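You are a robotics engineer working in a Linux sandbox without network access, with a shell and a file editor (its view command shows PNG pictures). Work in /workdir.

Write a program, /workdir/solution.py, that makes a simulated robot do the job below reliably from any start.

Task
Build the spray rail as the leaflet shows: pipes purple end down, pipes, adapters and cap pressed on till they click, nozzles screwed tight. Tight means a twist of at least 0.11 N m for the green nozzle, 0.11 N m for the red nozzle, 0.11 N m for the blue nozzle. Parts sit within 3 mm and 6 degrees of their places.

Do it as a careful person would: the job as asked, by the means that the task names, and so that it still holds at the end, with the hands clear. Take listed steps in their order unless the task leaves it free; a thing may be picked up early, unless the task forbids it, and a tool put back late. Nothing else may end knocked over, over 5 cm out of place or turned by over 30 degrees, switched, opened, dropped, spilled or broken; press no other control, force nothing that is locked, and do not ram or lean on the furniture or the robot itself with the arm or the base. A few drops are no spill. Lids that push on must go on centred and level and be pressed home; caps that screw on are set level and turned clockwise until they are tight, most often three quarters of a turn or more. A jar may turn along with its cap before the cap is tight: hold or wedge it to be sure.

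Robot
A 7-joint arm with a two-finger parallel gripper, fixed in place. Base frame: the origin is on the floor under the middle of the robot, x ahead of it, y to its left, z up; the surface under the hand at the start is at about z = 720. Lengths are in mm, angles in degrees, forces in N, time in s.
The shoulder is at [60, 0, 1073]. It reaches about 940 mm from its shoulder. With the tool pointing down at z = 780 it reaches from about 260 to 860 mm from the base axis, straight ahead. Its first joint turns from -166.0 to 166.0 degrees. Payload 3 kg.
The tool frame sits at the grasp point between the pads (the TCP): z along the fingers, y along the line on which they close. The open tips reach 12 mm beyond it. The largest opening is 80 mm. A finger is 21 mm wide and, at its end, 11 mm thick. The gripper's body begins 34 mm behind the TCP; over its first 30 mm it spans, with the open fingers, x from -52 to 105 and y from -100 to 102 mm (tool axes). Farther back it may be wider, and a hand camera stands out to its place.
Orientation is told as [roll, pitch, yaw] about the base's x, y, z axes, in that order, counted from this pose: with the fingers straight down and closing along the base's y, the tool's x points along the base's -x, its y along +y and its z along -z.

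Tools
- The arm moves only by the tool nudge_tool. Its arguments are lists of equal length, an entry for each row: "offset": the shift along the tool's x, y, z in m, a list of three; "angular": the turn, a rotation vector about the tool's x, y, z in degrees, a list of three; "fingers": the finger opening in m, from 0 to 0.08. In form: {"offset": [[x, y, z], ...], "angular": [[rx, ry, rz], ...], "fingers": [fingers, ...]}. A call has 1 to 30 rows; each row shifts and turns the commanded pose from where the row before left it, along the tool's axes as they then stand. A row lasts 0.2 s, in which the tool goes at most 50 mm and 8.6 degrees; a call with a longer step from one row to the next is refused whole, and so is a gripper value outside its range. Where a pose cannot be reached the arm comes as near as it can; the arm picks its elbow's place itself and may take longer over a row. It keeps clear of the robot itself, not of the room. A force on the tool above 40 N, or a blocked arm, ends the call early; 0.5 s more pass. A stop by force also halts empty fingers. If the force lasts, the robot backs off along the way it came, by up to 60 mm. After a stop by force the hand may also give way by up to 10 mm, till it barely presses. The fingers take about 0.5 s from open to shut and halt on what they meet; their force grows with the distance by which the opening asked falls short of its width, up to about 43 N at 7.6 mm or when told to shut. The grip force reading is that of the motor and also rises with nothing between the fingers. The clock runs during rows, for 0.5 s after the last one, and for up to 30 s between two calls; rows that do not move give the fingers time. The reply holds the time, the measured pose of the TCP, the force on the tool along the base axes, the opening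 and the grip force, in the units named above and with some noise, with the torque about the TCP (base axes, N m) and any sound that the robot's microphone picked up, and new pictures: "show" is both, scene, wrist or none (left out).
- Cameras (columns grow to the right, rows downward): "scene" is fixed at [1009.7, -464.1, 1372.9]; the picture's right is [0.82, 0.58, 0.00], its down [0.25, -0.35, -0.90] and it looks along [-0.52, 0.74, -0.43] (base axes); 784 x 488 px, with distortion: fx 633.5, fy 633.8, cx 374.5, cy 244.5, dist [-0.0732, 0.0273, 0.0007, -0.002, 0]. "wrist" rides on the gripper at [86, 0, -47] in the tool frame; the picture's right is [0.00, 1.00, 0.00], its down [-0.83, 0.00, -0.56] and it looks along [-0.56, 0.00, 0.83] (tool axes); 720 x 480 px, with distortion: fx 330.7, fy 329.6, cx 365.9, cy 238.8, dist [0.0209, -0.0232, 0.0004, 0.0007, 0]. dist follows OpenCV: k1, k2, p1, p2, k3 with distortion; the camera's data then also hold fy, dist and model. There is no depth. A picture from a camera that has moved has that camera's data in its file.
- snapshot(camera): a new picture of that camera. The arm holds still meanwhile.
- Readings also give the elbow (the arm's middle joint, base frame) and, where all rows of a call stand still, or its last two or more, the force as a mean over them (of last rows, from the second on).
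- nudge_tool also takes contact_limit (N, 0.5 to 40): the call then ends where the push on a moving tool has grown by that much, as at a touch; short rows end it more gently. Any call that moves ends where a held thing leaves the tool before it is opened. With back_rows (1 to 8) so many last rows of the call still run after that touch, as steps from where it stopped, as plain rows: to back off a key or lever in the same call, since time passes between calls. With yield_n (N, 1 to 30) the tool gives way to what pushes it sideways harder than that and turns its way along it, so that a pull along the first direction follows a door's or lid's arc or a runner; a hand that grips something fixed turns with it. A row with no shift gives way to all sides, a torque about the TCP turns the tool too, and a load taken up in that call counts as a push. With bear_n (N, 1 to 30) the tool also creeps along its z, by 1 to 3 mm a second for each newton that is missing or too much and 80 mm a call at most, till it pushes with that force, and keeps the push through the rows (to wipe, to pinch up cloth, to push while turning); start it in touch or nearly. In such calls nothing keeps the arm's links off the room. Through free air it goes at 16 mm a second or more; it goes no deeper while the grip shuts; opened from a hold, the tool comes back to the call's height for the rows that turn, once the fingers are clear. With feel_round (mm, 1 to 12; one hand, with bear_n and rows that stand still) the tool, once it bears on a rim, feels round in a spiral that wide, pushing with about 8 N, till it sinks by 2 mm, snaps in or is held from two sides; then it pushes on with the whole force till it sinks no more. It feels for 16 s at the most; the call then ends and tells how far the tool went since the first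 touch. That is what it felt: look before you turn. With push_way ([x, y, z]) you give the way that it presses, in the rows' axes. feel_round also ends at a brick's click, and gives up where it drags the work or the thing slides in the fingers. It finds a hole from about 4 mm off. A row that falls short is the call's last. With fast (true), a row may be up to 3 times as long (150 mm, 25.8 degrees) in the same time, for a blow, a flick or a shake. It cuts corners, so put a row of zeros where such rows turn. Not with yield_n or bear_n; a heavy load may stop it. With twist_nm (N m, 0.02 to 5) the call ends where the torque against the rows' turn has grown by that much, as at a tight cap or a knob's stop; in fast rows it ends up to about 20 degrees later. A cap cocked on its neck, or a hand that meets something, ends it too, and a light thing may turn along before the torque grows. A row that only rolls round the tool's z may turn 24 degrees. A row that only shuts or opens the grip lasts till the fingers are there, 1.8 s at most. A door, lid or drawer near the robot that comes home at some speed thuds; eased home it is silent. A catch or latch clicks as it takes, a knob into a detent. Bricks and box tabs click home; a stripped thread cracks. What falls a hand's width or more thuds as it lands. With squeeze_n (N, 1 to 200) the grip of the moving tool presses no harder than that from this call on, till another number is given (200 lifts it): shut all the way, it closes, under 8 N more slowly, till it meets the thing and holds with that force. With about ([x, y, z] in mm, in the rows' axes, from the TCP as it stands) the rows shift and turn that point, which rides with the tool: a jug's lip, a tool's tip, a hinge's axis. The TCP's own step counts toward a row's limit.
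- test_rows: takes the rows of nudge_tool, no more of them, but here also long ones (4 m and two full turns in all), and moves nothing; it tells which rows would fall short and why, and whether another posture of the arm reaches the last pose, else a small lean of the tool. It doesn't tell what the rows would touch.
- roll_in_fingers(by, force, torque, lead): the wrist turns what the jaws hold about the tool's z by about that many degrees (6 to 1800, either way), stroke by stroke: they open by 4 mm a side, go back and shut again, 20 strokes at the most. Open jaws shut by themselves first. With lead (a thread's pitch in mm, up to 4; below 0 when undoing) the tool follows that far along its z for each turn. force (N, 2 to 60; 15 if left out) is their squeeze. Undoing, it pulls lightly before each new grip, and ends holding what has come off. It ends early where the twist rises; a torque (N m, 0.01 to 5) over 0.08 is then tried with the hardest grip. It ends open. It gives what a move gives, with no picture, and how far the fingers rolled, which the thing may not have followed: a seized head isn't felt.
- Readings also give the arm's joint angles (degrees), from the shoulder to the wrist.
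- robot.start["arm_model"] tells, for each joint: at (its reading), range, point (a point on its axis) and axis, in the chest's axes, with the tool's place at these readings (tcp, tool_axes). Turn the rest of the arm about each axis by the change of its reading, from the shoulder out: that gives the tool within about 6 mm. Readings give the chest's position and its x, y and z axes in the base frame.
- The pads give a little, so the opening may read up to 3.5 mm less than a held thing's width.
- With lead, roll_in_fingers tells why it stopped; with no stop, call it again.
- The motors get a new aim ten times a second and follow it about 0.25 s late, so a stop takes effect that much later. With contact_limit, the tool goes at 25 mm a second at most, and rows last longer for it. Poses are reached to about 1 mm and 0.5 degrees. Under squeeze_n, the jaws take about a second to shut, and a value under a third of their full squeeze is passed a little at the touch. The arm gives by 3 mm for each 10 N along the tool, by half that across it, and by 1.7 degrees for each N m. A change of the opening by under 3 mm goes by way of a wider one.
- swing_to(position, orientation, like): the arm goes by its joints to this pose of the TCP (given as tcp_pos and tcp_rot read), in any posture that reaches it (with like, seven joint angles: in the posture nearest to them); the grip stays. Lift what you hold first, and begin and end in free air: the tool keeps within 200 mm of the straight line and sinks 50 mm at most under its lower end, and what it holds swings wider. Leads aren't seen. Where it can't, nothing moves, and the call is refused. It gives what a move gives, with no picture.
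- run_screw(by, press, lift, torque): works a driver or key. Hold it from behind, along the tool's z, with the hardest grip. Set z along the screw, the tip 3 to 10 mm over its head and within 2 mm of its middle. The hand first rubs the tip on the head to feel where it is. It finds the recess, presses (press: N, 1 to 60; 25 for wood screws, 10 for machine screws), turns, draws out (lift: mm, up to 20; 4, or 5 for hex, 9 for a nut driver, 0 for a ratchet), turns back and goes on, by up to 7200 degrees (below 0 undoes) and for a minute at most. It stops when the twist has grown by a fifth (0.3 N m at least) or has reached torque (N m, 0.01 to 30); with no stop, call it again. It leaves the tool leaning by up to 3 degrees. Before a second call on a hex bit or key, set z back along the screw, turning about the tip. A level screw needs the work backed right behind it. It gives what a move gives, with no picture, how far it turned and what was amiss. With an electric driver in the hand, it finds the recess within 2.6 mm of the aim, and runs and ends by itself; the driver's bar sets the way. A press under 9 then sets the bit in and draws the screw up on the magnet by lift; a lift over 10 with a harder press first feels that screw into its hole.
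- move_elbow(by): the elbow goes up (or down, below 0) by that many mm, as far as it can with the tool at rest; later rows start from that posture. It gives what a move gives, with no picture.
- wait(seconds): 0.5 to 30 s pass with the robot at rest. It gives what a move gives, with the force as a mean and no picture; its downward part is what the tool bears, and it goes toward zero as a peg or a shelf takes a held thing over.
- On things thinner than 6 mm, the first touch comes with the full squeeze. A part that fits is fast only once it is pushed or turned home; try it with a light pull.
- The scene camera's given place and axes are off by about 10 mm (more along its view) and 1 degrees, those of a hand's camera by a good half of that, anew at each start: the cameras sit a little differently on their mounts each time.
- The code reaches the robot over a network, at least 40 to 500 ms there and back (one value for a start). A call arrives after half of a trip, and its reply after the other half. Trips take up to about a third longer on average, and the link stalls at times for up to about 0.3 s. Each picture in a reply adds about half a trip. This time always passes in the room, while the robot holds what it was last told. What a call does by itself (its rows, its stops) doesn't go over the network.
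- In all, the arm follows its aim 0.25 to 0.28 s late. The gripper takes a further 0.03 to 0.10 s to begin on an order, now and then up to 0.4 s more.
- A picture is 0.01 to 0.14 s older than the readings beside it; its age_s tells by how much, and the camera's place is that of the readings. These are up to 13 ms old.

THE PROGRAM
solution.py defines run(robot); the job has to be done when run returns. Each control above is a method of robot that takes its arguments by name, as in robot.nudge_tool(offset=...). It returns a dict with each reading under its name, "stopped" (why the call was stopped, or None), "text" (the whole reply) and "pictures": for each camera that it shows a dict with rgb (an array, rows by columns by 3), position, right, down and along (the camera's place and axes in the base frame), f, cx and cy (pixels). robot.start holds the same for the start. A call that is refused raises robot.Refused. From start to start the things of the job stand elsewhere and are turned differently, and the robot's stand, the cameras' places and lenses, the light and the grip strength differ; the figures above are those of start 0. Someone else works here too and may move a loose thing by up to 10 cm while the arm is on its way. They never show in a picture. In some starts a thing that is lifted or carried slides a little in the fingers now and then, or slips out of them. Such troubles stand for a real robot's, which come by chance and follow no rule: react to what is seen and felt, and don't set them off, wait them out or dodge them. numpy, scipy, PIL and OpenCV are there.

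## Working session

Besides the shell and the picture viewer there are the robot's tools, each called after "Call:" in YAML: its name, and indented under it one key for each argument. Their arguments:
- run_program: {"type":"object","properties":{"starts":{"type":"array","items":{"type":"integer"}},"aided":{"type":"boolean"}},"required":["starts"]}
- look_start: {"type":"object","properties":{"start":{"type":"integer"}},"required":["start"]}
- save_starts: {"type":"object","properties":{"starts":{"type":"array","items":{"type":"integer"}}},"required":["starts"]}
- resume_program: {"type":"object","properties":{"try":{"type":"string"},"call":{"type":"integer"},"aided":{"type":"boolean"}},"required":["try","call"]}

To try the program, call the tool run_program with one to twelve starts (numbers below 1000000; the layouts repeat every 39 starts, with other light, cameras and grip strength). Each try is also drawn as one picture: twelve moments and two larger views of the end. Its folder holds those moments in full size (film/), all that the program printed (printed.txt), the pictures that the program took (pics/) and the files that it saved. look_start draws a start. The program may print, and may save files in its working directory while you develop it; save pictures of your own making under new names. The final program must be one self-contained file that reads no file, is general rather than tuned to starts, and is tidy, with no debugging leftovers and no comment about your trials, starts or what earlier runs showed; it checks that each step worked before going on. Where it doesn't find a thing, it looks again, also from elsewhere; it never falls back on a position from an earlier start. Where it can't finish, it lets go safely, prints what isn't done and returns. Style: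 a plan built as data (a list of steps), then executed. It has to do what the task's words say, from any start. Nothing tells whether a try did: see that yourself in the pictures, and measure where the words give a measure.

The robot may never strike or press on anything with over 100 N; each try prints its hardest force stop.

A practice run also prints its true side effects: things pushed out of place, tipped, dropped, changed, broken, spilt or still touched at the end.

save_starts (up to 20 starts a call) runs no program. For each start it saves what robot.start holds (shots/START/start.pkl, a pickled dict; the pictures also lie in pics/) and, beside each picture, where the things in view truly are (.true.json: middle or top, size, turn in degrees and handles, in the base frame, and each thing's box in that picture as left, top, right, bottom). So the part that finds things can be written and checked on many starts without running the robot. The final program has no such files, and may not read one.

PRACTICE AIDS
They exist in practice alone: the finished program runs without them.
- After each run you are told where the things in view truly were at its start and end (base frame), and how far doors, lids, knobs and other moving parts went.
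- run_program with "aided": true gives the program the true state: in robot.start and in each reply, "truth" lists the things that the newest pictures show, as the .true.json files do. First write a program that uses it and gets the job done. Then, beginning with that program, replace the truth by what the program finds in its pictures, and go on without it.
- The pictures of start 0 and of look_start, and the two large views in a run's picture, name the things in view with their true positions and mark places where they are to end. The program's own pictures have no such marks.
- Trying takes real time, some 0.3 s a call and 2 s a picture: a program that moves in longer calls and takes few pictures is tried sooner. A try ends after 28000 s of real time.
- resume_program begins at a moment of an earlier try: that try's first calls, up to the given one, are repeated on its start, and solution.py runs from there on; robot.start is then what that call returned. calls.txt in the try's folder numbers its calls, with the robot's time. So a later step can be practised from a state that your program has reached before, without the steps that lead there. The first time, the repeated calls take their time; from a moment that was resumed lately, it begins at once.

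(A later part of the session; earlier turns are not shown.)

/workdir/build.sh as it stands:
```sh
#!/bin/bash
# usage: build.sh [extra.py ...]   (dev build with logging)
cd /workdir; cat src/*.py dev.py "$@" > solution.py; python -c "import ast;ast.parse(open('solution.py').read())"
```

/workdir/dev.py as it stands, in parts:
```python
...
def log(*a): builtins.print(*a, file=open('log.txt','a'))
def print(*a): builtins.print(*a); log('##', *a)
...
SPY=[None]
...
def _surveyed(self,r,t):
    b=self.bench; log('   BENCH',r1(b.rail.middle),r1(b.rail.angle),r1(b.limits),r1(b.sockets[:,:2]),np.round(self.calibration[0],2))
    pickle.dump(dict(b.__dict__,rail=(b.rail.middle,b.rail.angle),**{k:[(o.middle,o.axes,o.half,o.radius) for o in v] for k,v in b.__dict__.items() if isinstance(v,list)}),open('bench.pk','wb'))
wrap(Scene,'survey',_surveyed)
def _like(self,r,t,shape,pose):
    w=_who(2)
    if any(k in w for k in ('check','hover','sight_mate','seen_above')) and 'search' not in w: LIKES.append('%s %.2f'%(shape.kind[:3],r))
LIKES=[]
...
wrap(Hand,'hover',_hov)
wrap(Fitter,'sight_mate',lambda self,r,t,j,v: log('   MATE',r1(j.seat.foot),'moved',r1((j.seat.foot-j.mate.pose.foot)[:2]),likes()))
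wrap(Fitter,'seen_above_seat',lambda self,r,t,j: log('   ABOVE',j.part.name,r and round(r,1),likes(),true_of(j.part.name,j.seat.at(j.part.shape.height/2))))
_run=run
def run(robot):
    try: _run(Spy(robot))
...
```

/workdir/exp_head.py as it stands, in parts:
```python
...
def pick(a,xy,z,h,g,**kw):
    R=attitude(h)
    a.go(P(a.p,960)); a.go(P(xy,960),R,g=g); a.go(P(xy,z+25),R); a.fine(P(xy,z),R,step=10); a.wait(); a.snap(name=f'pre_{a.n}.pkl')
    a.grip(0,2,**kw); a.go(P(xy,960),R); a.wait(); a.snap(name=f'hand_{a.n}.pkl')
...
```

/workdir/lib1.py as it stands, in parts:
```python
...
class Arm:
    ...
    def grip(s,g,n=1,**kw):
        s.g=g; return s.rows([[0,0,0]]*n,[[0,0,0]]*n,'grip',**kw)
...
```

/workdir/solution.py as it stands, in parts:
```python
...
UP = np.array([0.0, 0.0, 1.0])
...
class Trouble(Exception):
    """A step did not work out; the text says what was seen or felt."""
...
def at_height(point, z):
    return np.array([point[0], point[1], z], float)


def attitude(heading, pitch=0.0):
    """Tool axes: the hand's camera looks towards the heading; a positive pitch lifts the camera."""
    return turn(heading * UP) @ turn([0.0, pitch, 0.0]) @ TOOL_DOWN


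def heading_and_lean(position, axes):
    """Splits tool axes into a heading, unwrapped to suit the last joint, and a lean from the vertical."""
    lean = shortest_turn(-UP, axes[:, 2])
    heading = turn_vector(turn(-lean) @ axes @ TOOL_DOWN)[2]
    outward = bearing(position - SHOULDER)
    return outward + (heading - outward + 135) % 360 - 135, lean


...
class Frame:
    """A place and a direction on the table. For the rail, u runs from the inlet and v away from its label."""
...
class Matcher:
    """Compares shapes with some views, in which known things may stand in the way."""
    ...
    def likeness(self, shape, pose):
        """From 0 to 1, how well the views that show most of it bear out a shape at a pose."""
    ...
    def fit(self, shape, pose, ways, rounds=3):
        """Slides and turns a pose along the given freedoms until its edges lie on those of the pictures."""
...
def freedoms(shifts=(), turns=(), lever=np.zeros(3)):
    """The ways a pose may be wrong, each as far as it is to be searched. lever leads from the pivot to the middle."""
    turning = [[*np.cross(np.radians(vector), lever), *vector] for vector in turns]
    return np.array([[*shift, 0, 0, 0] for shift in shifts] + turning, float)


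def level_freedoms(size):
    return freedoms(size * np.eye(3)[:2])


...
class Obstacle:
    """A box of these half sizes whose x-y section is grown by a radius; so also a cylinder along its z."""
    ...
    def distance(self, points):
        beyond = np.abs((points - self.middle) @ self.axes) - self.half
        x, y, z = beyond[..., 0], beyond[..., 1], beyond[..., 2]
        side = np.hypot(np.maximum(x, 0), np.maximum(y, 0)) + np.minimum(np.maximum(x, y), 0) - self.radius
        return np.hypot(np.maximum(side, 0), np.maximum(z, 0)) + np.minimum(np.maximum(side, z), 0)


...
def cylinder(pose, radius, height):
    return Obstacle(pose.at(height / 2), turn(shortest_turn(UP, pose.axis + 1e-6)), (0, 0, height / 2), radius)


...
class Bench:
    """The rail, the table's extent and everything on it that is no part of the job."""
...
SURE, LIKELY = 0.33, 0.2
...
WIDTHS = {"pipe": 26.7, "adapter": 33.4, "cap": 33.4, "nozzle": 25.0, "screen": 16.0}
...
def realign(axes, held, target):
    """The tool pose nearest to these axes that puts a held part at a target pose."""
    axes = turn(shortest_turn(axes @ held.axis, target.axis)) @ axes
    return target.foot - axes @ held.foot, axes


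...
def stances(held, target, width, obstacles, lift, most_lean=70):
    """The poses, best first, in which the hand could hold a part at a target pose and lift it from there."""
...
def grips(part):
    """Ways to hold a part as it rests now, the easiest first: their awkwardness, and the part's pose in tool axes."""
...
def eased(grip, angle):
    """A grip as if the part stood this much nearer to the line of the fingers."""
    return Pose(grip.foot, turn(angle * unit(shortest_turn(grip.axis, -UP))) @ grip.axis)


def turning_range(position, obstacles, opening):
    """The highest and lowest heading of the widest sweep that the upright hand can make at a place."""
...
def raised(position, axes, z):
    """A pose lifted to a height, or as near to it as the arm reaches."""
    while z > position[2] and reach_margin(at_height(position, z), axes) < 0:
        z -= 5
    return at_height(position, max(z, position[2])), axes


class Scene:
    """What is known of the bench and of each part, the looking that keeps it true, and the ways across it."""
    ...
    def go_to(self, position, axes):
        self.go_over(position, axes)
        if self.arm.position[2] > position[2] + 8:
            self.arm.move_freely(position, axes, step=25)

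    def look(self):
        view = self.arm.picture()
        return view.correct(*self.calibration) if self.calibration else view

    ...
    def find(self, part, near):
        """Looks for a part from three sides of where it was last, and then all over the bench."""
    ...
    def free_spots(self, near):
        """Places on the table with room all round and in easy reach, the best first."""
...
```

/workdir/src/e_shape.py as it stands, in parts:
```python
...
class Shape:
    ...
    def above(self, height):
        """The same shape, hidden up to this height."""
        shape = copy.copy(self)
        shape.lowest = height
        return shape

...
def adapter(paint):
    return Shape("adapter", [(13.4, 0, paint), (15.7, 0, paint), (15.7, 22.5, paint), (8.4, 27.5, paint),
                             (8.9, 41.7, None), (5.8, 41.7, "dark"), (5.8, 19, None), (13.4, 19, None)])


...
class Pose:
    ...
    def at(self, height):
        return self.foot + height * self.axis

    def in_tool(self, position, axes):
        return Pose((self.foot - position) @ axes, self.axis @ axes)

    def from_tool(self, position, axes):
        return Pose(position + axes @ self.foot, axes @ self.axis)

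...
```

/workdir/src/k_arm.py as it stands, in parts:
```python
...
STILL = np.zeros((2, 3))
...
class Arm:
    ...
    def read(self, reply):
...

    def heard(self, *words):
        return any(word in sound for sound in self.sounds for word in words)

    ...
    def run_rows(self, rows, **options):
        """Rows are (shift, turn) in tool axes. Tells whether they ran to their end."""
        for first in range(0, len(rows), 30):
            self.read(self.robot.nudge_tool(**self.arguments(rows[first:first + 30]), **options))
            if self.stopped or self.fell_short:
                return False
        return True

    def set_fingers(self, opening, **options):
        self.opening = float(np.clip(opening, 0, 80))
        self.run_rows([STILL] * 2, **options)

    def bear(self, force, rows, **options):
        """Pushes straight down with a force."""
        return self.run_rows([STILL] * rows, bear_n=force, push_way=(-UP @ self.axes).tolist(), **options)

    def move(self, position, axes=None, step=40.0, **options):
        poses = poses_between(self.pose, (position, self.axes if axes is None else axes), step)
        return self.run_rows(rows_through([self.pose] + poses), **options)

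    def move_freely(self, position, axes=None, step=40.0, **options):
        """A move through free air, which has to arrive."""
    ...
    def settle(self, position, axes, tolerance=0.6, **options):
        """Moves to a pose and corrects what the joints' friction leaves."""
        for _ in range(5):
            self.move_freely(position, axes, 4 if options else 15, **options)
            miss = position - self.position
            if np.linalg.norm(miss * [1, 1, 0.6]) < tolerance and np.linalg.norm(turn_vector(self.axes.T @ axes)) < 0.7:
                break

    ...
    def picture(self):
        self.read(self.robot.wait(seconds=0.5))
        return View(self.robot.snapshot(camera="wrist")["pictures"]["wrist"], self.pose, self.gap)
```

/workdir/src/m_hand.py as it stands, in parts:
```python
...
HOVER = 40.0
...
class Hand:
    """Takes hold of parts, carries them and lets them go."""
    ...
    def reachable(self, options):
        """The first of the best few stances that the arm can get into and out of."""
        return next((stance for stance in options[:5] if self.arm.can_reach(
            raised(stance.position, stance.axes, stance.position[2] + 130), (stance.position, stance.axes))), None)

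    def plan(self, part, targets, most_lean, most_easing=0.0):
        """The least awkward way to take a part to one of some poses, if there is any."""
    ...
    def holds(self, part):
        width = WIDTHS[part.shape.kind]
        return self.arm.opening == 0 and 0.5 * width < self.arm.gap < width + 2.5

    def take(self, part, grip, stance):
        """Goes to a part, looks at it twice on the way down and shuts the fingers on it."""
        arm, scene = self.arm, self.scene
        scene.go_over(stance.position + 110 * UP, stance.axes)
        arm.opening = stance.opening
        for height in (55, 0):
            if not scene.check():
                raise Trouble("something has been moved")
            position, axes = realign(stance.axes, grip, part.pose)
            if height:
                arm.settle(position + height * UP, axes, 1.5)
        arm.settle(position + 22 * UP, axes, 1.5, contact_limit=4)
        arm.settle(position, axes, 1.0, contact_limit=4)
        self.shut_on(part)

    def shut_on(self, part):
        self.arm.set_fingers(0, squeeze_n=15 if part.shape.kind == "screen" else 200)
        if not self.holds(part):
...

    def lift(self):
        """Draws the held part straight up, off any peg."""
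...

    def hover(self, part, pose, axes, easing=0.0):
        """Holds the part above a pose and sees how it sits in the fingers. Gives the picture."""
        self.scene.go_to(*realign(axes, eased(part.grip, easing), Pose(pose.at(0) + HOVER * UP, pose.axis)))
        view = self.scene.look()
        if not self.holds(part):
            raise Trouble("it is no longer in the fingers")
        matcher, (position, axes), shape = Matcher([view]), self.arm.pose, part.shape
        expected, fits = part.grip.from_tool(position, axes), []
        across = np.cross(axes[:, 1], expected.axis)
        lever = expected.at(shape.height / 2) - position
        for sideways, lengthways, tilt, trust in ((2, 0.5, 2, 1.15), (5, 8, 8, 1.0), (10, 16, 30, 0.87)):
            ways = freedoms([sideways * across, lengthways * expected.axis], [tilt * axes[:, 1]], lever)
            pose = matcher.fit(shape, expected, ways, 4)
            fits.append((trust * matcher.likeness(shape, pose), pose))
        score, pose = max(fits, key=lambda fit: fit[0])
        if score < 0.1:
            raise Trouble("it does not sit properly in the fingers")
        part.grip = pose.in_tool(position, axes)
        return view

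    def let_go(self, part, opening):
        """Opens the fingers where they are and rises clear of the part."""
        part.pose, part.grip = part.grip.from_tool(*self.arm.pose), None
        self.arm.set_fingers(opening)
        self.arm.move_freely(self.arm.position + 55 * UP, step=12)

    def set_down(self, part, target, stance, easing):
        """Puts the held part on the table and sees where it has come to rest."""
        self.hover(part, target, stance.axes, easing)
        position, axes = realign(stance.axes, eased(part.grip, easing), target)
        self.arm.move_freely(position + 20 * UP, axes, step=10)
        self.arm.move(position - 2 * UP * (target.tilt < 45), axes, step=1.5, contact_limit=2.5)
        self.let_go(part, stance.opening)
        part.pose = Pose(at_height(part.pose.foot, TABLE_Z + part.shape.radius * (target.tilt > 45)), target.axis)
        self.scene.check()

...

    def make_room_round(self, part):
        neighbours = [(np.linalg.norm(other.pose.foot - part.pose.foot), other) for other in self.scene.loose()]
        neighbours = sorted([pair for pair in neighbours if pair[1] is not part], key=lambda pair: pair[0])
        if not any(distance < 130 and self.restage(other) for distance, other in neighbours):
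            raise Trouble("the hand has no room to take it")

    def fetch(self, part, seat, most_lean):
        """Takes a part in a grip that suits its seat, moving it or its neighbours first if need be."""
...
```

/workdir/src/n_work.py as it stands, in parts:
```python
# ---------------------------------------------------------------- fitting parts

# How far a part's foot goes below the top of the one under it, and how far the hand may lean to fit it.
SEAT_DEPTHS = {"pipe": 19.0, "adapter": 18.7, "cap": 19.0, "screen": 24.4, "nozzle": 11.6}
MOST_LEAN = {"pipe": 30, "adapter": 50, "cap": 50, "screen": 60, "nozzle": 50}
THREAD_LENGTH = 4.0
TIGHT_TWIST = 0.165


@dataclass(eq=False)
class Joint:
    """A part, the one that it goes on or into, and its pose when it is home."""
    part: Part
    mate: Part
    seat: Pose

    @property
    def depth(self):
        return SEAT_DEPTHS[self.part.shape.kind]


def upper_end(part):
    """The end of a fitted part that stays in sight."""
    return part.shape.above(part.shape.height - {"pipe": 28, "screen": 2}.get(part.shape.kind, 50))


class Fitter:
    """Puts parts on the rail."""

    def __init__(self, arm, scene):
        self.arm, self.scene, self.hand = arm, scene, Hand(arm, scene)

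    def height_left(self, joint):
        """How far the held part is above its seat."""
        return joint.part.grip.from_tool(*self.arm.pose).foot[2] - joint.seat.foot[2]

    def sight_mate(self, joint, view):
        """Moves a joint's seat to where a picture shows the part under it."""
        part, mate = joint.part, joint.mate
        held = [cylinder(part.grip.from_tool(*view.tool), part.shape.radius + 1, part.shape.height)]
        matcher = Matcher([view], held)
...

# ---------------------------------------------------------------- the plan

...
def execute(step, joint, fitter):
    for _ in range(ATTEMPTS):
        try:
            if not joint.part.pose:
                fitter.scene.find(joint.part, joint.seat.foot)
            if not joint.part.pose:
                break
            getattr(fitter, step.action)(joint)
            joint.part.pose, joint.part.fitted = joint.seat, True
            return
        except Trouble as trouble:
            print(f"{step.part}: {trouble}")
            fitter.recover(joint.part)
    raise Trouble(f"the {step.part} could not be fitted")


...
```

```bash
cd /workdir; python - <<'E'
p='src/e_shape.py'; s=open(p).read()
s=s.replace('(8.9, 41.7, None), (5.8, 41.7, "dark")','(8.9, 42, None), (5.8, 42, "dark")')
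open(p,'w').write(s)

p='src/m_hand.py'; s=open(p).read()
a=s.index('    def hover('); b=s.index('    def let_go')
s=s[:a]+'''    def hover(self, part, pose, axes, easing=0.0):
        """Holds the part above a pose and sees whether it has slid in the fingers. Gives the picture."""
        self.scene.go_to(*realign(axes, eased(part.grip, easing), Pose(pose.at(0) + HOVER * UP, pose.axis)))
        view = self.scene.look()
        if not self.holds(part):
            raise Trouble("it is no longer in the fingers")
        matcher, (position, axes), shape = Matcher([view]), self.arm.pose, part.shape
        expected, fits = part.grip.from_tool(position, axes), []
        along, across, pivot = expected.axis, np.cross(axes[:, 1], expected.axis), axes[:, 1]
        lever = expected.at(shape.height / 2) - position
        for trust, shifts, turns in ((1.0, [1.2 * across], []), (0.93, [12 * along], []), (0.85, [12 * along], [12 * pivot]),
                                     (0.72, [10 * across, 16 * along], [30 * pivot])):
            pose = matcher.fit(shape, expected, freedoms(shifts, turns, lever), 4)
            fits.append((trust * matcher.likeness(shape, pose), pose))
        score, pose = max(fits, key=lambda fit: fit[0])
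        if score < 0.08:
            raise Trouble("it does not sit properly in the fingers")
        part.grip = pose.in_tool(position, axes)
        return view

'''+s[b:]
s=s.replace('''        self.arm.move(position - 2 * UP * (target.tilt < 45), axes, step=1.5, contact_limit=2.5)
''','''        self.arm.move(position - 2 * UP * (target.tilt < 45), axes, step=2, contact_limit=3.5)
''')
s=s.replace('''    def make_room_round''','''    def put_aside(self, part):
        """Stands the held part on a free place."""
        for spot in self.scene.free_spots(self.arm.position):
            target = Pose(spot, UP)
            stance = self.reachable(stances(part.grip, target, WIDTHS[part.shape.kind], self.scene.obstacles(), 60))
            if stance:
                return self.set_down(part, target, stance, 0)
        raise Trouble("there is no place to put it down")

    def make_room_round''')
open(p,'w').write(s)

p='src/n_work.py'; s=open(p).read()
a=s.index('# ---------------------------------------------------------------- the plan')
head='''# ---------------------------------------------------------------- fitting parts

# How far a part's foot goes below the top of the one under it, and how far the hand may lean to fit it.
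SEAT_DEPTHS = {"pipe": 19.0, "adapter": 18.2, "cap": 18.5, "screen": 24.2, "nozzle": 12.0}
MOST_LEAN = {"pipe": 30, "adapter": 50, "cap": 50, "screen": 60, "nozzle": 50}
THREAD_LENGTH, THREAD_PITCH = 4.2, 1.5
NOZZLE_GRIP = 14.5
SEATED_TWIST, LEAST_TWIST, AIMED_TWIST = 0.085, 0.125, 0.165


@dataclass(eq=False)
class Joint:
    """A part, the one that it goes on or into, and its pose when it is home."""
    part: Part
    mate: Part
    seat: Pose

    @property
    def depth(self):
        return SEAT_DEPTHS[self.part.shape.kind]

    @property
    def begun(self):
        """Whether the part already rests in or on its mate."""
        pose = self.part.pose
        return bool(pose) and pose.tilt < 10 and np.linalg.norm(pose.foot - self.seat.foot) < self.depth + 5


def upper_end(part):
    """The end of a fitted part that stays in sight."""
    return part.shape.above(part.shape.height - {"pipe": 28, "screen": 2}.get(part.shape.kind, 50))


class Fitter:
    """Puts parts on the rail."""

    def __init__(self, arm, scene):
        self.arm, self.scene, self.hand = arm, scene, Hand(arm, scene)

    def is_shut_in_later(self, joint, joints):
        """Whether the parts that go on the rail before it would leave the hand too little room at a part."""
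        part, earlier = joint.part, joints[:joints.index(joint)]
        built = [thing for other in earlier for thing in replace(other.part, pose=other.seat).obstacles()]
        if min([thing.distance(part.pose.foot + 70 * UP) for thing in built], default=999) > 200:
            return False
        width, obstacles = WIDTHS[part.shape.kind], self.scene.bench.obstacles + built
        easy = [grip for cost, grip in grips(part) if cost < (12 if part.pose.tilt < 45 else 40)]
        return not any(stance.cost < 30 for grip in easy for stance in stances(grip, part.pose, width, obstacles, 0))

    def sight_mate(self, joint, view, pose):
        """Moves a joint's seat to where a picture shows the mate, with the part at a pose in front of it."""
        shape, mate = joint.part.shape, upper_end(joint.mate)
        matcher = Matcher([view], [cylinder(pose, shape.radius + 1, shape.height)] * (pose.foot[2] > joint.seat.foot[2]))
        seen = matcher.fit(mate, joint.mate.pose, level_freedoms(2.5))
        if matcher.likeness(mate, seen) > LIKELY:
            joint.seat = Pose(at_height(seen.foot, joint.seat.foot[2]), UP)

    def depth_reached(self, joint):
        return joint.depth - joint.part.grip.from_tool(*self.arm.pose).foot[2] + joint.seat.foot[2]

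    def offer(self, joint):
        """Fetches a part and sets it into its place with a light push. Gives the hand's stance."""
        arm, part, kind = self.arm, joint.part, joint.part.shape.kind
        short_of_seat = {"screen": 8.0, "nozzle": THREAD_LENGTH}.get(kind, 0.0)
        stance = self.hand.fetch(part, Pose(joint.seat.at(short_of_seat), UP), MOST_LEAN[kind])
        view = self.hand.hover(part, Pose(joint.seat.at(joint.depth), UP), stance.axes)
        self.sight_mate(joint, view, part.grip.from_tool(*arm.pose))
        position, axes = realign(stance.axes, part.grip, joint.seat)
        arm.settle(position + (joint.depth + 5) * UP, axes)
        arm.sounds.clear()
        arm.bear(4 if kind == "screen" else 6, 10)
        if self.depth_reached(joint) < 3 and self.hand.holds(part):
            arm.bear(8, 3, feel_round=4)
        if not self.hand.holds(part):
            raise Trouble("it left the fingers")
        if self.depth_reached(joint) < 2.5:
            raise Trouble("it did not go in")
        return stance

    def regrip(self, joint):
        """Takes hold of a part that rests in its place. Gives the hand's stance."""
        part = joint.part
        carry = self.hand.plan(part, [joint.seat], 30)
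        if not carry:
            raise Trouble("the hand has no room to take it again")
        self.arm.opening = carry.pick.opening
        self.scene.go_to(carry.pick.position + 40 * UP, carry.pick.axes)
        self.hand.close_in(part, carry.pick.position, carry.pick.axes)
        self.arm.sounds.clear()
        return carry.pick

    def ease_off(self):
        """Takes the push off again, so that the hand stays put when it opens."""
        self.arm.bear(1.5, 4 if self.arm.force[2] < 9 else 8)

    def sight_part(self, joint):
        """Looks for a part in its place and notes its pose. Gives its height above the seat, or None."""
        part, shape, view = joint.part, upper_end(joint.part), self.scene.look()
        matcher = Matcher([view])
        pose = matcher.fit(shape, Pose(joint.seat.at(joint.depth / 2), UP), freedoms([(joint.depth / 2 + 4) * UP]))
        pose = matcher.fit(shape, pose, freedoms([2 * view.tool[1][:, 1], 2 * UP]))
        part.pose = pose if matcher.likeness(shape, pose) > LIKELY else None
        return part.pose and pose.foot[2] - joint.seat.foot[2]

    def confirm(self, joint, highest):
        height = self.sight_part(joint)
        if height is None:
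            raise Trouble("it is not to be seen in its place")
        if height > highest:
            raise Trouble(f"it stands {height:.1f} mm too high")

    def resists_pull(self):
        start = self.arm.position[2]
        self.arm.move(self.arm.position + 8 * UP, step=1, contact_limit=5)
        resisted = bool(self.arm.stopped) and self.arm.position[2] < start + 2.5
        self.arm.bear(20, 10)
        self.ease_off()
        return resisted

    def press(self, joint):
        """Presses a pipe, an adapter or the cap on till it clicks."""
        arm = self.arm
        stance = self.regrip(joint) if joint.begun else self.offer(joint)
        for force in (20, 32):
            arm.bear(force, 8)
            if arm.heard("snap", "click"):
                break
        self.ease_off()
        if not arm.heard("snap", "click") and not (self.resists_pull() and self.depth_reached(joint) > joint.depth - 3):
            raise Trouble("it did not click")
        self.hand.let_go(joint.part, stance.opening)
        self.confirm(joint, 3)

    def drop(self, joint):
        """Lets a screen slide into its adapter; one that sticks is pushed down with the shut fingers."""
        arm = self.arm
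        if joint.begun:
            arm.set_fingers(3)
            self.scene.go_to(joint.part.top + 20 * UP, attitude(heading_and_lean(*arm.pose)[0]))
            arm.bear(4, 10)
            self.ease_off()
            arm.opening = 32
            arm.move_freely(arm.position + 55 * UP, step=12)
        else:
            stance = self.offer(joint)
            self.ease_off()
            self.hand.let_go(joint.part, stance.opening)
        self.confirm(joint, 4.5)

    def screw(self, joint):
        """Sets a nozzle on its thread, runs it down stroke by stroke and tightens it."""
        arm, part = self.arm, joint.part
        if not joint.begun:
            stance = self.offer(joint)
            self.ease_off()
            self.hand.let_go(part, stance.opening)
            self.confirm(joint, joint.depth - 2)
        opening, place = WIDTHS["nozzle"] + 12, joint.seat.at(NOZZLE_GRIP)
        first, last = turning_range(place, self.scene.obstacles(part), opening)
        arm.opening = opening
        self.scene.go_to(place + 40 * UP, attitude(first))
        arm.settle(place + THREAD_LENGTH * UP, attitude(first), 1.5, contact_limit=4)
        turned, seated = 0.0, False
        while not seated:
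            if turned > 1800:
                raise Trouble("it keeps turning without getting tight")
            self.grip_nozzle(part, place + max(THREAD_LENGTH - THREAD_PITCH * turned / 360, 0) * UP, first)
            seated = not arm.roll(first - last, 15, bear_n=4, twist_nm=SEATED_TWIST)
            turned += first - arm.heading
            self.hand.open(part, opening)
            arm.roll(arm.heading - first, 23)
        self.grip_nozzle(part, place, first)
        self.tighten(first - last)
        self.hand.let_go(part, opening)
        self.confirm(joint, 2.5)

    def grip_nozzle(self, part, position, heading):
        self.arm.settle(position, attitude(heading), 0.8)
        part.pose = Pose(position - NOZZLE_GRIP * UP, UP)
        self.hand.shut_on(part)

    def tighten(self, sweep):
        """Turns the held nozzle in small steps. Pressing on it keeps the adapter from turning along."""
        arm, twists = self.arm, []
        arm.bear(24, 8)
        for _ in range(int(min(sweep, 72) / 4)):
            arm.roll(4, 2, bear_n=24)
            twists.append(arm.twist)
            if len(twists) >= 3 and np.mean(twists[-3:]) > AIMED_TWIST:
                break
        self.ease_off()
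        if max(np.mean(twists[-3:]), np.mean(twists[-6:])) < LEAST_TWIST:
            self.hand.let_go(self.scene.load, WIDTHS["nozzle"] + 12)
            raise Trouble(f"it took a twist of only {np.mean(twists[-6:]):.2f} N m")

    def recover(self, joint):
        """After a trouble: frees the hand, and finds out where the part is now."""
        arm, hand, load = self.arm, self.hand, self.scene.load
        if load and hand.holds(load):
            try:
                hand.lift()
                return hand.put_aside(load)
            except Trouble as trouble:
                print(f"{load.name}: {trouble}")
                load = self.scene.load
        near = arm.position
        arm.set_fingers(max(arm.opening, arm.gap + 12, 32))
        arm.move(*raised(*arm.pose, arm.position[2] + 40), step=10)
        if load:
            load.grip = None
        if not joint.part.pose and np.linalg.norm((near - joint.seat.foot)[:2]) < 60:
            self.sight_part(joint)
        for part in {joint.part, load} - {None}:
            if not part.pose:
                self.scene.find(part, near)


'''
s=head+s[a:]
s=s.replace("fitter.recover(joint.part)","fitter.recover(joint)")
s=s.replace('''            if not joint.part.pose:
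                fitter.scene.find(joint.part, joint.seat.foot)
            if not joint.part.pose:
                break
''','''            if not joint.part.pose:
                break
''')
open(p,'w').write(s)

p='src/m_hand.py'; s=open(p).read()
s=s.replace('''        arm.settle(position + 22 * UP, axes, 1.5, contact_limit=4)
        arm.settle(position, axes, 1.0, contact_limit=4)
        self.shut_on(part)
''','''        self.close_in(part, position, axes)

    def close_in(self, part, position, axes):
        self.arm.settle(position + 22 * UP, axes, 2.0, contact_limit=4)
        self.arm.settle(position, axes, 1.0, contact_limit=4)
        self.shut_on(part)
''')
s=s.replace('''                arm.settle(position + height * UP, axes, 1.5)''','''                arm.move_freely(position + height * UP, axes, step=15)''')
s=s.replace('''    def let_go(self, part, opening):
        """Opens the fingers where they are and rises clear of the part."""
        part.pose, part.grip = part.grip.from_tool(*self.arm.pose), None
        self.arm.set_fingers(opening)
''','''    def open(self, part, opening):
        part.pose, part.grip = part.grip.from_tool(*self.arm.pose), None
        self.arm.set_fingers(opening)

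    def let_go(self, part, opening):
        """Opens the fingers where they are and rises clear of the part."""
        self.open(part, opening)
''')
open(p,'w').write(s)

p='src/k_arm.py'; s=open(p).read()
s=s.replace('''    def heard(self''','''    @property
    def heading(self):
        return heading_and_lean(*self.pose)[0]

    def heard(self''')
s=s.replace('''    def move(self''','''    def roll(self, angle, step, **options):
        """Turns the tool clockwise about its own axis, by at most step degrees a row."""
        count = int(np.ceil(abs(angle) / step))
        return self.run_rows([([0, 0, 0], [0, 0, angle / max(count, 1)])] * count, **options)

    def move(self''')
s=s.replace("self.run_rows([STILL] * 2, **options)","self.run_rows([STILL], **options)")
open(p,'w').write(s)

s=open('dev.py').read()
s=s.replace("'seen_above' )","'sight_part')").replace("'seen_above'","'sight_part'").replace("'seen_above_seat'","'sight_part'")
s=s.replace("lambda self,r,t,j,v: log('   MATE'","lambda self,r,t,j,v,p: log('   MATE'")
s=s.replace("_run=run\n",'''_execute=execute
def execute(step,joint,fitter):
    sc=fitter.scene; pz=lambda p: p and (p.foot,p.axis)
    if joint.part.fitted: return
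    pickle.dump(dict(cal=sc.calibration,parts={p.name:(pz(p.pose),p.fitted,p.lightness) for p in sc.parts},opening=sc.arm.opening),open('state_%d.pk'%SPY[0].calls,'wb'))
    log('== STEP',step.part,'call',SPY[0].calls,'real',time.strftime('%H:%M:%S'))
    _execute(step,joint,fitter)
def restore(d,call):
    def survey(self):
        S=pickle.load(open(f'/workdir/runs/{d}/state_{call}.pk','rb')); B=pickle.load(open(f'/workdir/runs/{d}/bench.pk','rb'))
        self.calibration=S['cal']; self.arm.opening=S['opening']; SPY[0].calls=call
        b=self.bench=Bench.__new__(Bench)
        for k,v in B.items(): setattr(b,k,[Obstacle(*o) for o in v] if isinstance(v,list) else v)
        b.rail=Frame(*B['rail']); pickle.dump(B,open('bench.pk','wb'))
        for p in self.parts:
            pose,p.fitted,p.lightness=S['parts'][p.name]; p.pose=pose and Pose(*pose)
    Scene.survey=survey
    Fitter.is_shut_in_later=lambda *a: False
_run=run
''')
s=s.replace("pickle.dump(dict(b.__dict__,rail=(b.rail.middle,b.rail.angle),**{k:[(o.middle,o.axes,o.half,o.radius) for o in v] for k,v in b.__dict__.items() if isinstance(v,list)}),open('bench.pk','wb'))","pickle.dump({**b.__dict__,'rail':(b.rail.middle,b.rail.angle),**{k:[(o.middle,o.axes,o.half,o.radius) for o in v] for k,v in b.__dict__.items() if isinstance(v,list)}},open('bench.pk','wb'))")
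open('dev.py','w').write(s)
E
./build.sh; python -m pyflakes solution.py 2>/dev/null | head
```

```text
(no output)
```

Call:
run_program:
  starts: [1,2,4]
  aided: true

```text
start 1: the program crashed; ended at 191 s after 102 calls; force stops 0; side effects: sr short is still touched; picture: runs/019_start1/film.png
truly, at the start (base frame, mm): yellow screen middle [609.0, 468.0, 733.0], turned -42.0 degrees; yellow screen middle [431.0, 171.0, 733.0], turned -36.0 degrees; yellow screen middle [524.0, 486.0, 733.0], turned 26.0 degrees; long riser middle [248.0, 672.0, 792.0], turned -57.0 degrees; short riser middle [138.0, 836.0, 757.0], turned -89.0 degrees; medium riser middle [112.0, 447.0, 770.0], turned -81.0 degrees; stub pipe middle [331.0, 459.0, 746.0], turned -136.0 degrees; black adapter middle [29.0, 627.0, 741.0], turned 8.0 degrees; purple adapter middle [396.0, 246.0, 741.0], turned -155.0 degrees; grey adapter middle [352.0, 712.0, 741.0], turned 101.0 degrees; green nozzle middle [488.0, 166.0, 731.0], turned 62.0 degrees; red nozzle middle [717.0, 476.0, 731.0], turned 152.0 degrees; blue nozzle middle [613.0, 231.0, 731.0], turned 137.0 degrees; flush cap middle [355.0, 293.0, 733.0], turned 2.0 degrees; screen board middle [559.0, 283.0, 729.0], turned -45.0 degrees; blue tape spool middle [760.0, 117.0, 728.0], turned -45.0 degrees
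truly, at the end (base frame, mm): yellow screen middle [609.0, 468.0, 733.0], turned -42.0 degrees; yellow screen middle [431.0, 171.0, 733.0], turned -36.0 degrees; yellow screen middle [524.0, 486.0, 733.0], turned 26.0 degrees; long riser middle [248.0, 672.0, 792.0], turned -57.0 degrees; short riser middle [383.0, 559.0, 873.0], turned 123.0 degrees; medium riser middle [112.0, 447.0, 770.0], turned -81.0 degrees; stub pipe middle [331.0, 459.0, 746.0], turned -136.0 degrees; black adapter middle [29.0, 627.0, 741.0], turned 8.0 degrees; purple adapter middle [396.0, 246.0, 741.0], turned -155.0 degrees; grey adapter middle [628.0, 85.0, 741.0], turned 111.0 degrees; green nozzle middle [488.0, 166.0, 731.0], turned 62.0 degrees; red nozzle middle [234.0, 395.0, 731.0], turned 173.0 degrees; blue nozzle middle [613.0, 231.0, 731.0], turned 137.0 degrees; flush cap middle [355.0, 293.0, 733.0], turned 2.0 degrees; spray rail leaflet middle [564.0, 726.0, 853.0], turned -48.0 degrees; peg board middle [168.0, 619.0, 733.0], turned -57.0 degrees
truly, parts that move: brown mailer left inner wall turns from 90 (shut) to 0 (open) degrees: 0 at the start, 0 to 0 on the way, 0 at the end
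Traceback (most recent call last):
  File "solution.py", line 1780, in run
    try: _run(Spy(robot))
         ~~~~^^^^^^^^^^^^
  File "solution.py", line 1674, in run
    execute(step, joint, fitter)
    ~~~~~~~^^^^^^^^^^^^^^^^^^^^^
  File "solution.py", line 1766, in execute
    _execute(step,joint,fitter)
    ~~~~~~~~^^^^^^^^^^^^^^^^^^^
  File "solution.py", line 1654, in execute
    getattr(fitter, step.action)(joint)
    ~~~~~~~~~~~~~~~~~~~~~~~~~~~~^^^^^^^
  File "solution.py", line 1506, in press
    stance = self.regrip(joint) if joint.begun else self.offer(joint)
                                                    ~~~~~~~~~~^^^^^^^
  File "solution.py", line 1450, in offer
    self.sight_mate(joint, view, part.grip.from_tool(*arm.pose))
    ~~~~~~~~~~~~~~~^^^^^^^^^^^^^^^^^^^^^^^^^^^^^^^^^^^^^^^^^^^^^
  File "solution.py", line 1729, in f
    t=time.process_time(); r=old(self,*a,**k); after(self,r,time.process_time()-t,*a,**k); return r
                             ~~~^^^^^^^^^^^^^
  File "solution.py", line 1436, in sight_mate
    matcher = Matcher([view], [cylinder(pose, shape.radius + 1, shape.height)] * (pose.foot[2] > joint.seat.foot[2]))
                              ~~~~~~~~~~~~~~~~~~~~~~~~~~~~~~~~~~~~~~~~~~~~~~~~~^~~~~~~~~~~~~~~~~~~~~~~~~~~~~~~~~~~~~
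TypeError: can't multiply sequence by non-int of type 'numpy.bool'

start 2: the program ran to its end; ended at 58 s after 35 calls; force stops 0; side effects: none; picture: runs/019_start2/film.png
truly, at the start (base frame, mm): yellow screen middle [821.0, -45.0, 733.0], turned 131.0 degrees; yellow screen middle [502.0, -158.0, 733.0], turned 159.0 degrees; yellow screen middle [808.0, 3.0, 733.0], turned -93.0 degrees; long riser middle [730.0, 281.0, 792.0], turned -87.0 degrees; short riser middle [579.0, 206.0, 733.0], turned -172.0 degrees; medium riser middle [515.0, 383.0, 770.0], turned 164.0 degrees; stub pipe middle [815.0, 227.0, 746.0], turned -101.0 degrees; black adapter middle [538.0, -108.0, 741.0], turned 70.0 degrees; purple adapter middle [520.0, 153.0, 741.0], turned -10.0 degrees; grey adapter middle [470.0, -60.0, 741.0], turned 68.0 degrees; green nozzle middle [644.0, -89.0, 731.0], turned 59.0 degrees; red nozzle middle [573.0, -31.0, 731.0], turned 25.0 degrees; blue nozzle middle [622.0, 109.0, 731.0], turned 5.0 degrees; flush cap middle [593.0, -100.0, 733.0], turned -96.0 degrees; screen board middle [645.0, -295.0, 729.0], turned -90.0 degrees
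truly, at the end (base frame, mm): yellow screen middle [821.0, -45.0, 733.0], turned 131.0 degrees; yellow screen middle [502.0, -158.0, 733.0], turned 159.0 degrees; yellow screen middle [808.0, 3.0, 733.0], turned -93.0 degrees; long riser middle [730.0, 281.0, 792.0], turned -87.0 degrees; short riser middle [579.0, 206.0, 733.0], turned -172.0 degrees; medium riser middle [515.0, 383.0, 770.0], turned 164.0 degrees; stub pipe middle [815.0, 227.0, 746.0], turned -101.0 degrees; black adapter middle [538.0, -108.0, 741.0], turned 70.0 degrees; purple adapter middle [520.0, 153.0, 741.0], turned -10.0 degrees; grey adapter middle [470.0, -60.0, 741.0], turned 68.0 degrees; green nozzle middle [644.0, -89.0, 731.0], turned 59.0 degrees; red nozzle middle [573.0, -31.0, 731.0], turned 25.0 degrees; blue nozzle middle [622.0, 109.0, 731.0], turned 5.0 degrees; flush cap middle [593.0, -100.0, 733.0], turned -96.0 degrees; spray rail leaflet middle [979.0, 31.0, 853.0], turned -84.0 degrees; screen board middle [645.0, -295.0, 729.0], turned -90.0 degrees
Stopped: the rail's four sockets are not in view
Not done: short riser, long riser, stub pipe, medium riser, purple adapter, black adapter, grey adapter, first screen, second screen, third screen, red nozzle, blue nozzle, green nozzle, flush cap

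start 4: the program crashed; ended at 109 s after 50 calls; force stops 0; side effects: sr short is still touched; picture: runs/019_start4/film.png
truly, at the start (base frame, mm): yellow screen middle [418.0, 321.0, 733.0], turned 154.0 degrees; yellow screen middle [515.0, 423.0, 733.0], turned 144.0 degrees; yellow screen middle [478.0, 166.0, 741.0], turned -47.0 degrees; long riser middle [292.0, 734.0, 792.0], turned -39.0 degrees; short riser middle [177.0, 720.0, 757.0], turned 94.0 degrees; medium riser middle [269.0, 445.0, 770.0], turned 160.0 degrees; stub pipe middle [191.0, 489.0, 746.0], turned 117.0 degrees; black adapter middle [472.0, 563.0, 741.0], turned 149.0 degrees; purple adapter middle [228.0, 322.0, 741.0], turned -105.0 degrees; grey adapter middle [26.0, 528.0, 741.0], turned -75.0 degrees; green nozzle middle [364.0, 370.0, 731.0], turned -75.0 degrees; red nozzle middle [288.0, 249.0, 731.0], turned 32.0 degrees; blue nozzle middle [373.0, 222.0, 731.0], turned -171.0 degrees; flush cap middle [685.0, 277.0, 733.0], turned 170.0 degrees; peg board middle [232.0, 660.0, 733.0], turned -39.0 degrees
truly, at the end (base frame, mm): yellow screen middle [418.0, 321.0, 733.0], turned 154.0 degrees; yellow screen middle [515.0, 423.0, 733.0], turned 144.0 degrees; yellow screen middle [478.0, 166.0, 741.0], turned -47.0 degrees; long riser middle [292.0, 734.0, 792.0], turned -39.0 degrees; short riser middle [347.0, 523.0, 872.0], turned 65.0 degrees; medium riser middle [269.0, 445.0, 770.0], turned 160.0 degrees; stub pipe middle [191.0, 489.0, 746.0], turned 117.0 degrees; black adapter middle [472.0, 563.0, 741.0], turned 149.0 degrees; purple adapter middle [228.0, 322.0, 741.0], turned -105.0 degrees; grey adapter middle [26.0,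 528.0, 741.0], turned -75.0 degrees; green nozzle middle [364.0, 370.0, 731.0], turned -75.0 degrees; red nozzle middle [288.0, 249.0, 731.0], turned 32.0 degrees; blue nozzle middle [373.0, 222.0, 731.0], turned -171.0 degrees; flush cap middle [685.0, 277.0, 733.0], turned 170.0 degrees; peg board middle [232.0, 660.0, 733.0], turned -39.0 degrees; spray rail leaflet middle [584.0, 654.0, 853.0], turned -44.0 degrees
Traceback (most recent call last):
  File "solution.py", line 1780, in run
    try: _run(Spy(robot))
         ~~~~^^^^^^^^^^^^
  File "solution.py", line 1674, in run
    execute(step, joint, fitter)
    ~~~~~~~^^^^^^^^^^^^^^^^^^^^^
  File "solution.py", line 1766, in execute
    _execute(step,joint,fitter)
    ~~~~~~~~^^^^^^^^^^^^^^^^^^^
  File "solution.py", line 1654, in execute
    getattr(fitter, step.action)(joint)
    ~~~~~~~~~~~~~~~~~~~~~~~~~~~~^^^^^^^
  File "solution.py", line 1506, in press
    stance = self.regrip(joint) if joint.begun else self.offer(joint)
                                                    ~~~~~~~~~~^^^^^^^
  File "solution.py", line 1450, in offer
    self.sight_mate(joint, view, part.grip.from_tool(*arm.pose))
    ~~~~~~~~~~~~~~~^^^^^^^^^^^^^^^^^^^^^^^^^^^^^^^^^^^^^^^^^^^^^
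  File "solution.py", line 1729, in f
    t=time.process_time(); r=old(self,*a,**k); after(self,r,time.process_time()-t,*a,**k); return r
                             ~~~^^^^^^^^^^^^^
  File "solution.py", line 1436, in sight_mate
    matcher = Matcher([view], [cylinder(pose, shape.radius + 1, shape.height)] * (pose.foot[2] > joint.seat.foot[2]))
                              ~~~~~~~~~~~~~~~~~~~~~~~~~~~~~~~~~~~~~~~~~~~~~~~~~^~~~~~~~~~~~~~~~~~~~~~~~~~~~~~~~~~~~~
TypeError: can't multiply sequence by non-int of type 'numpy.bool'
```

```bash
cd /workdir; for s in 1 2 4; do L=runs/019_start$s/log.txt; echo ==== $s; grep "^##\|^== STEP\|Error" $L | cut -c1-160; done
```

```text
==== 1
== STEP short riser call 82 real 13:23:36
TypeError: can't multiply sequence by non-int of type 'numpy.bool'
==== 2
## Stopped: the rail's four sockets are not in view
## Not done: short riser, long riser, stub pipe, medium riser, purple adapter, black adapter, grey adapter, first screen, second screen, third screen, red nozzl
==== 4
== STEP short riser call 33 real 13:22:13
TypeError: can't multiply sequence by non-int of type 'numpy.bool'
```

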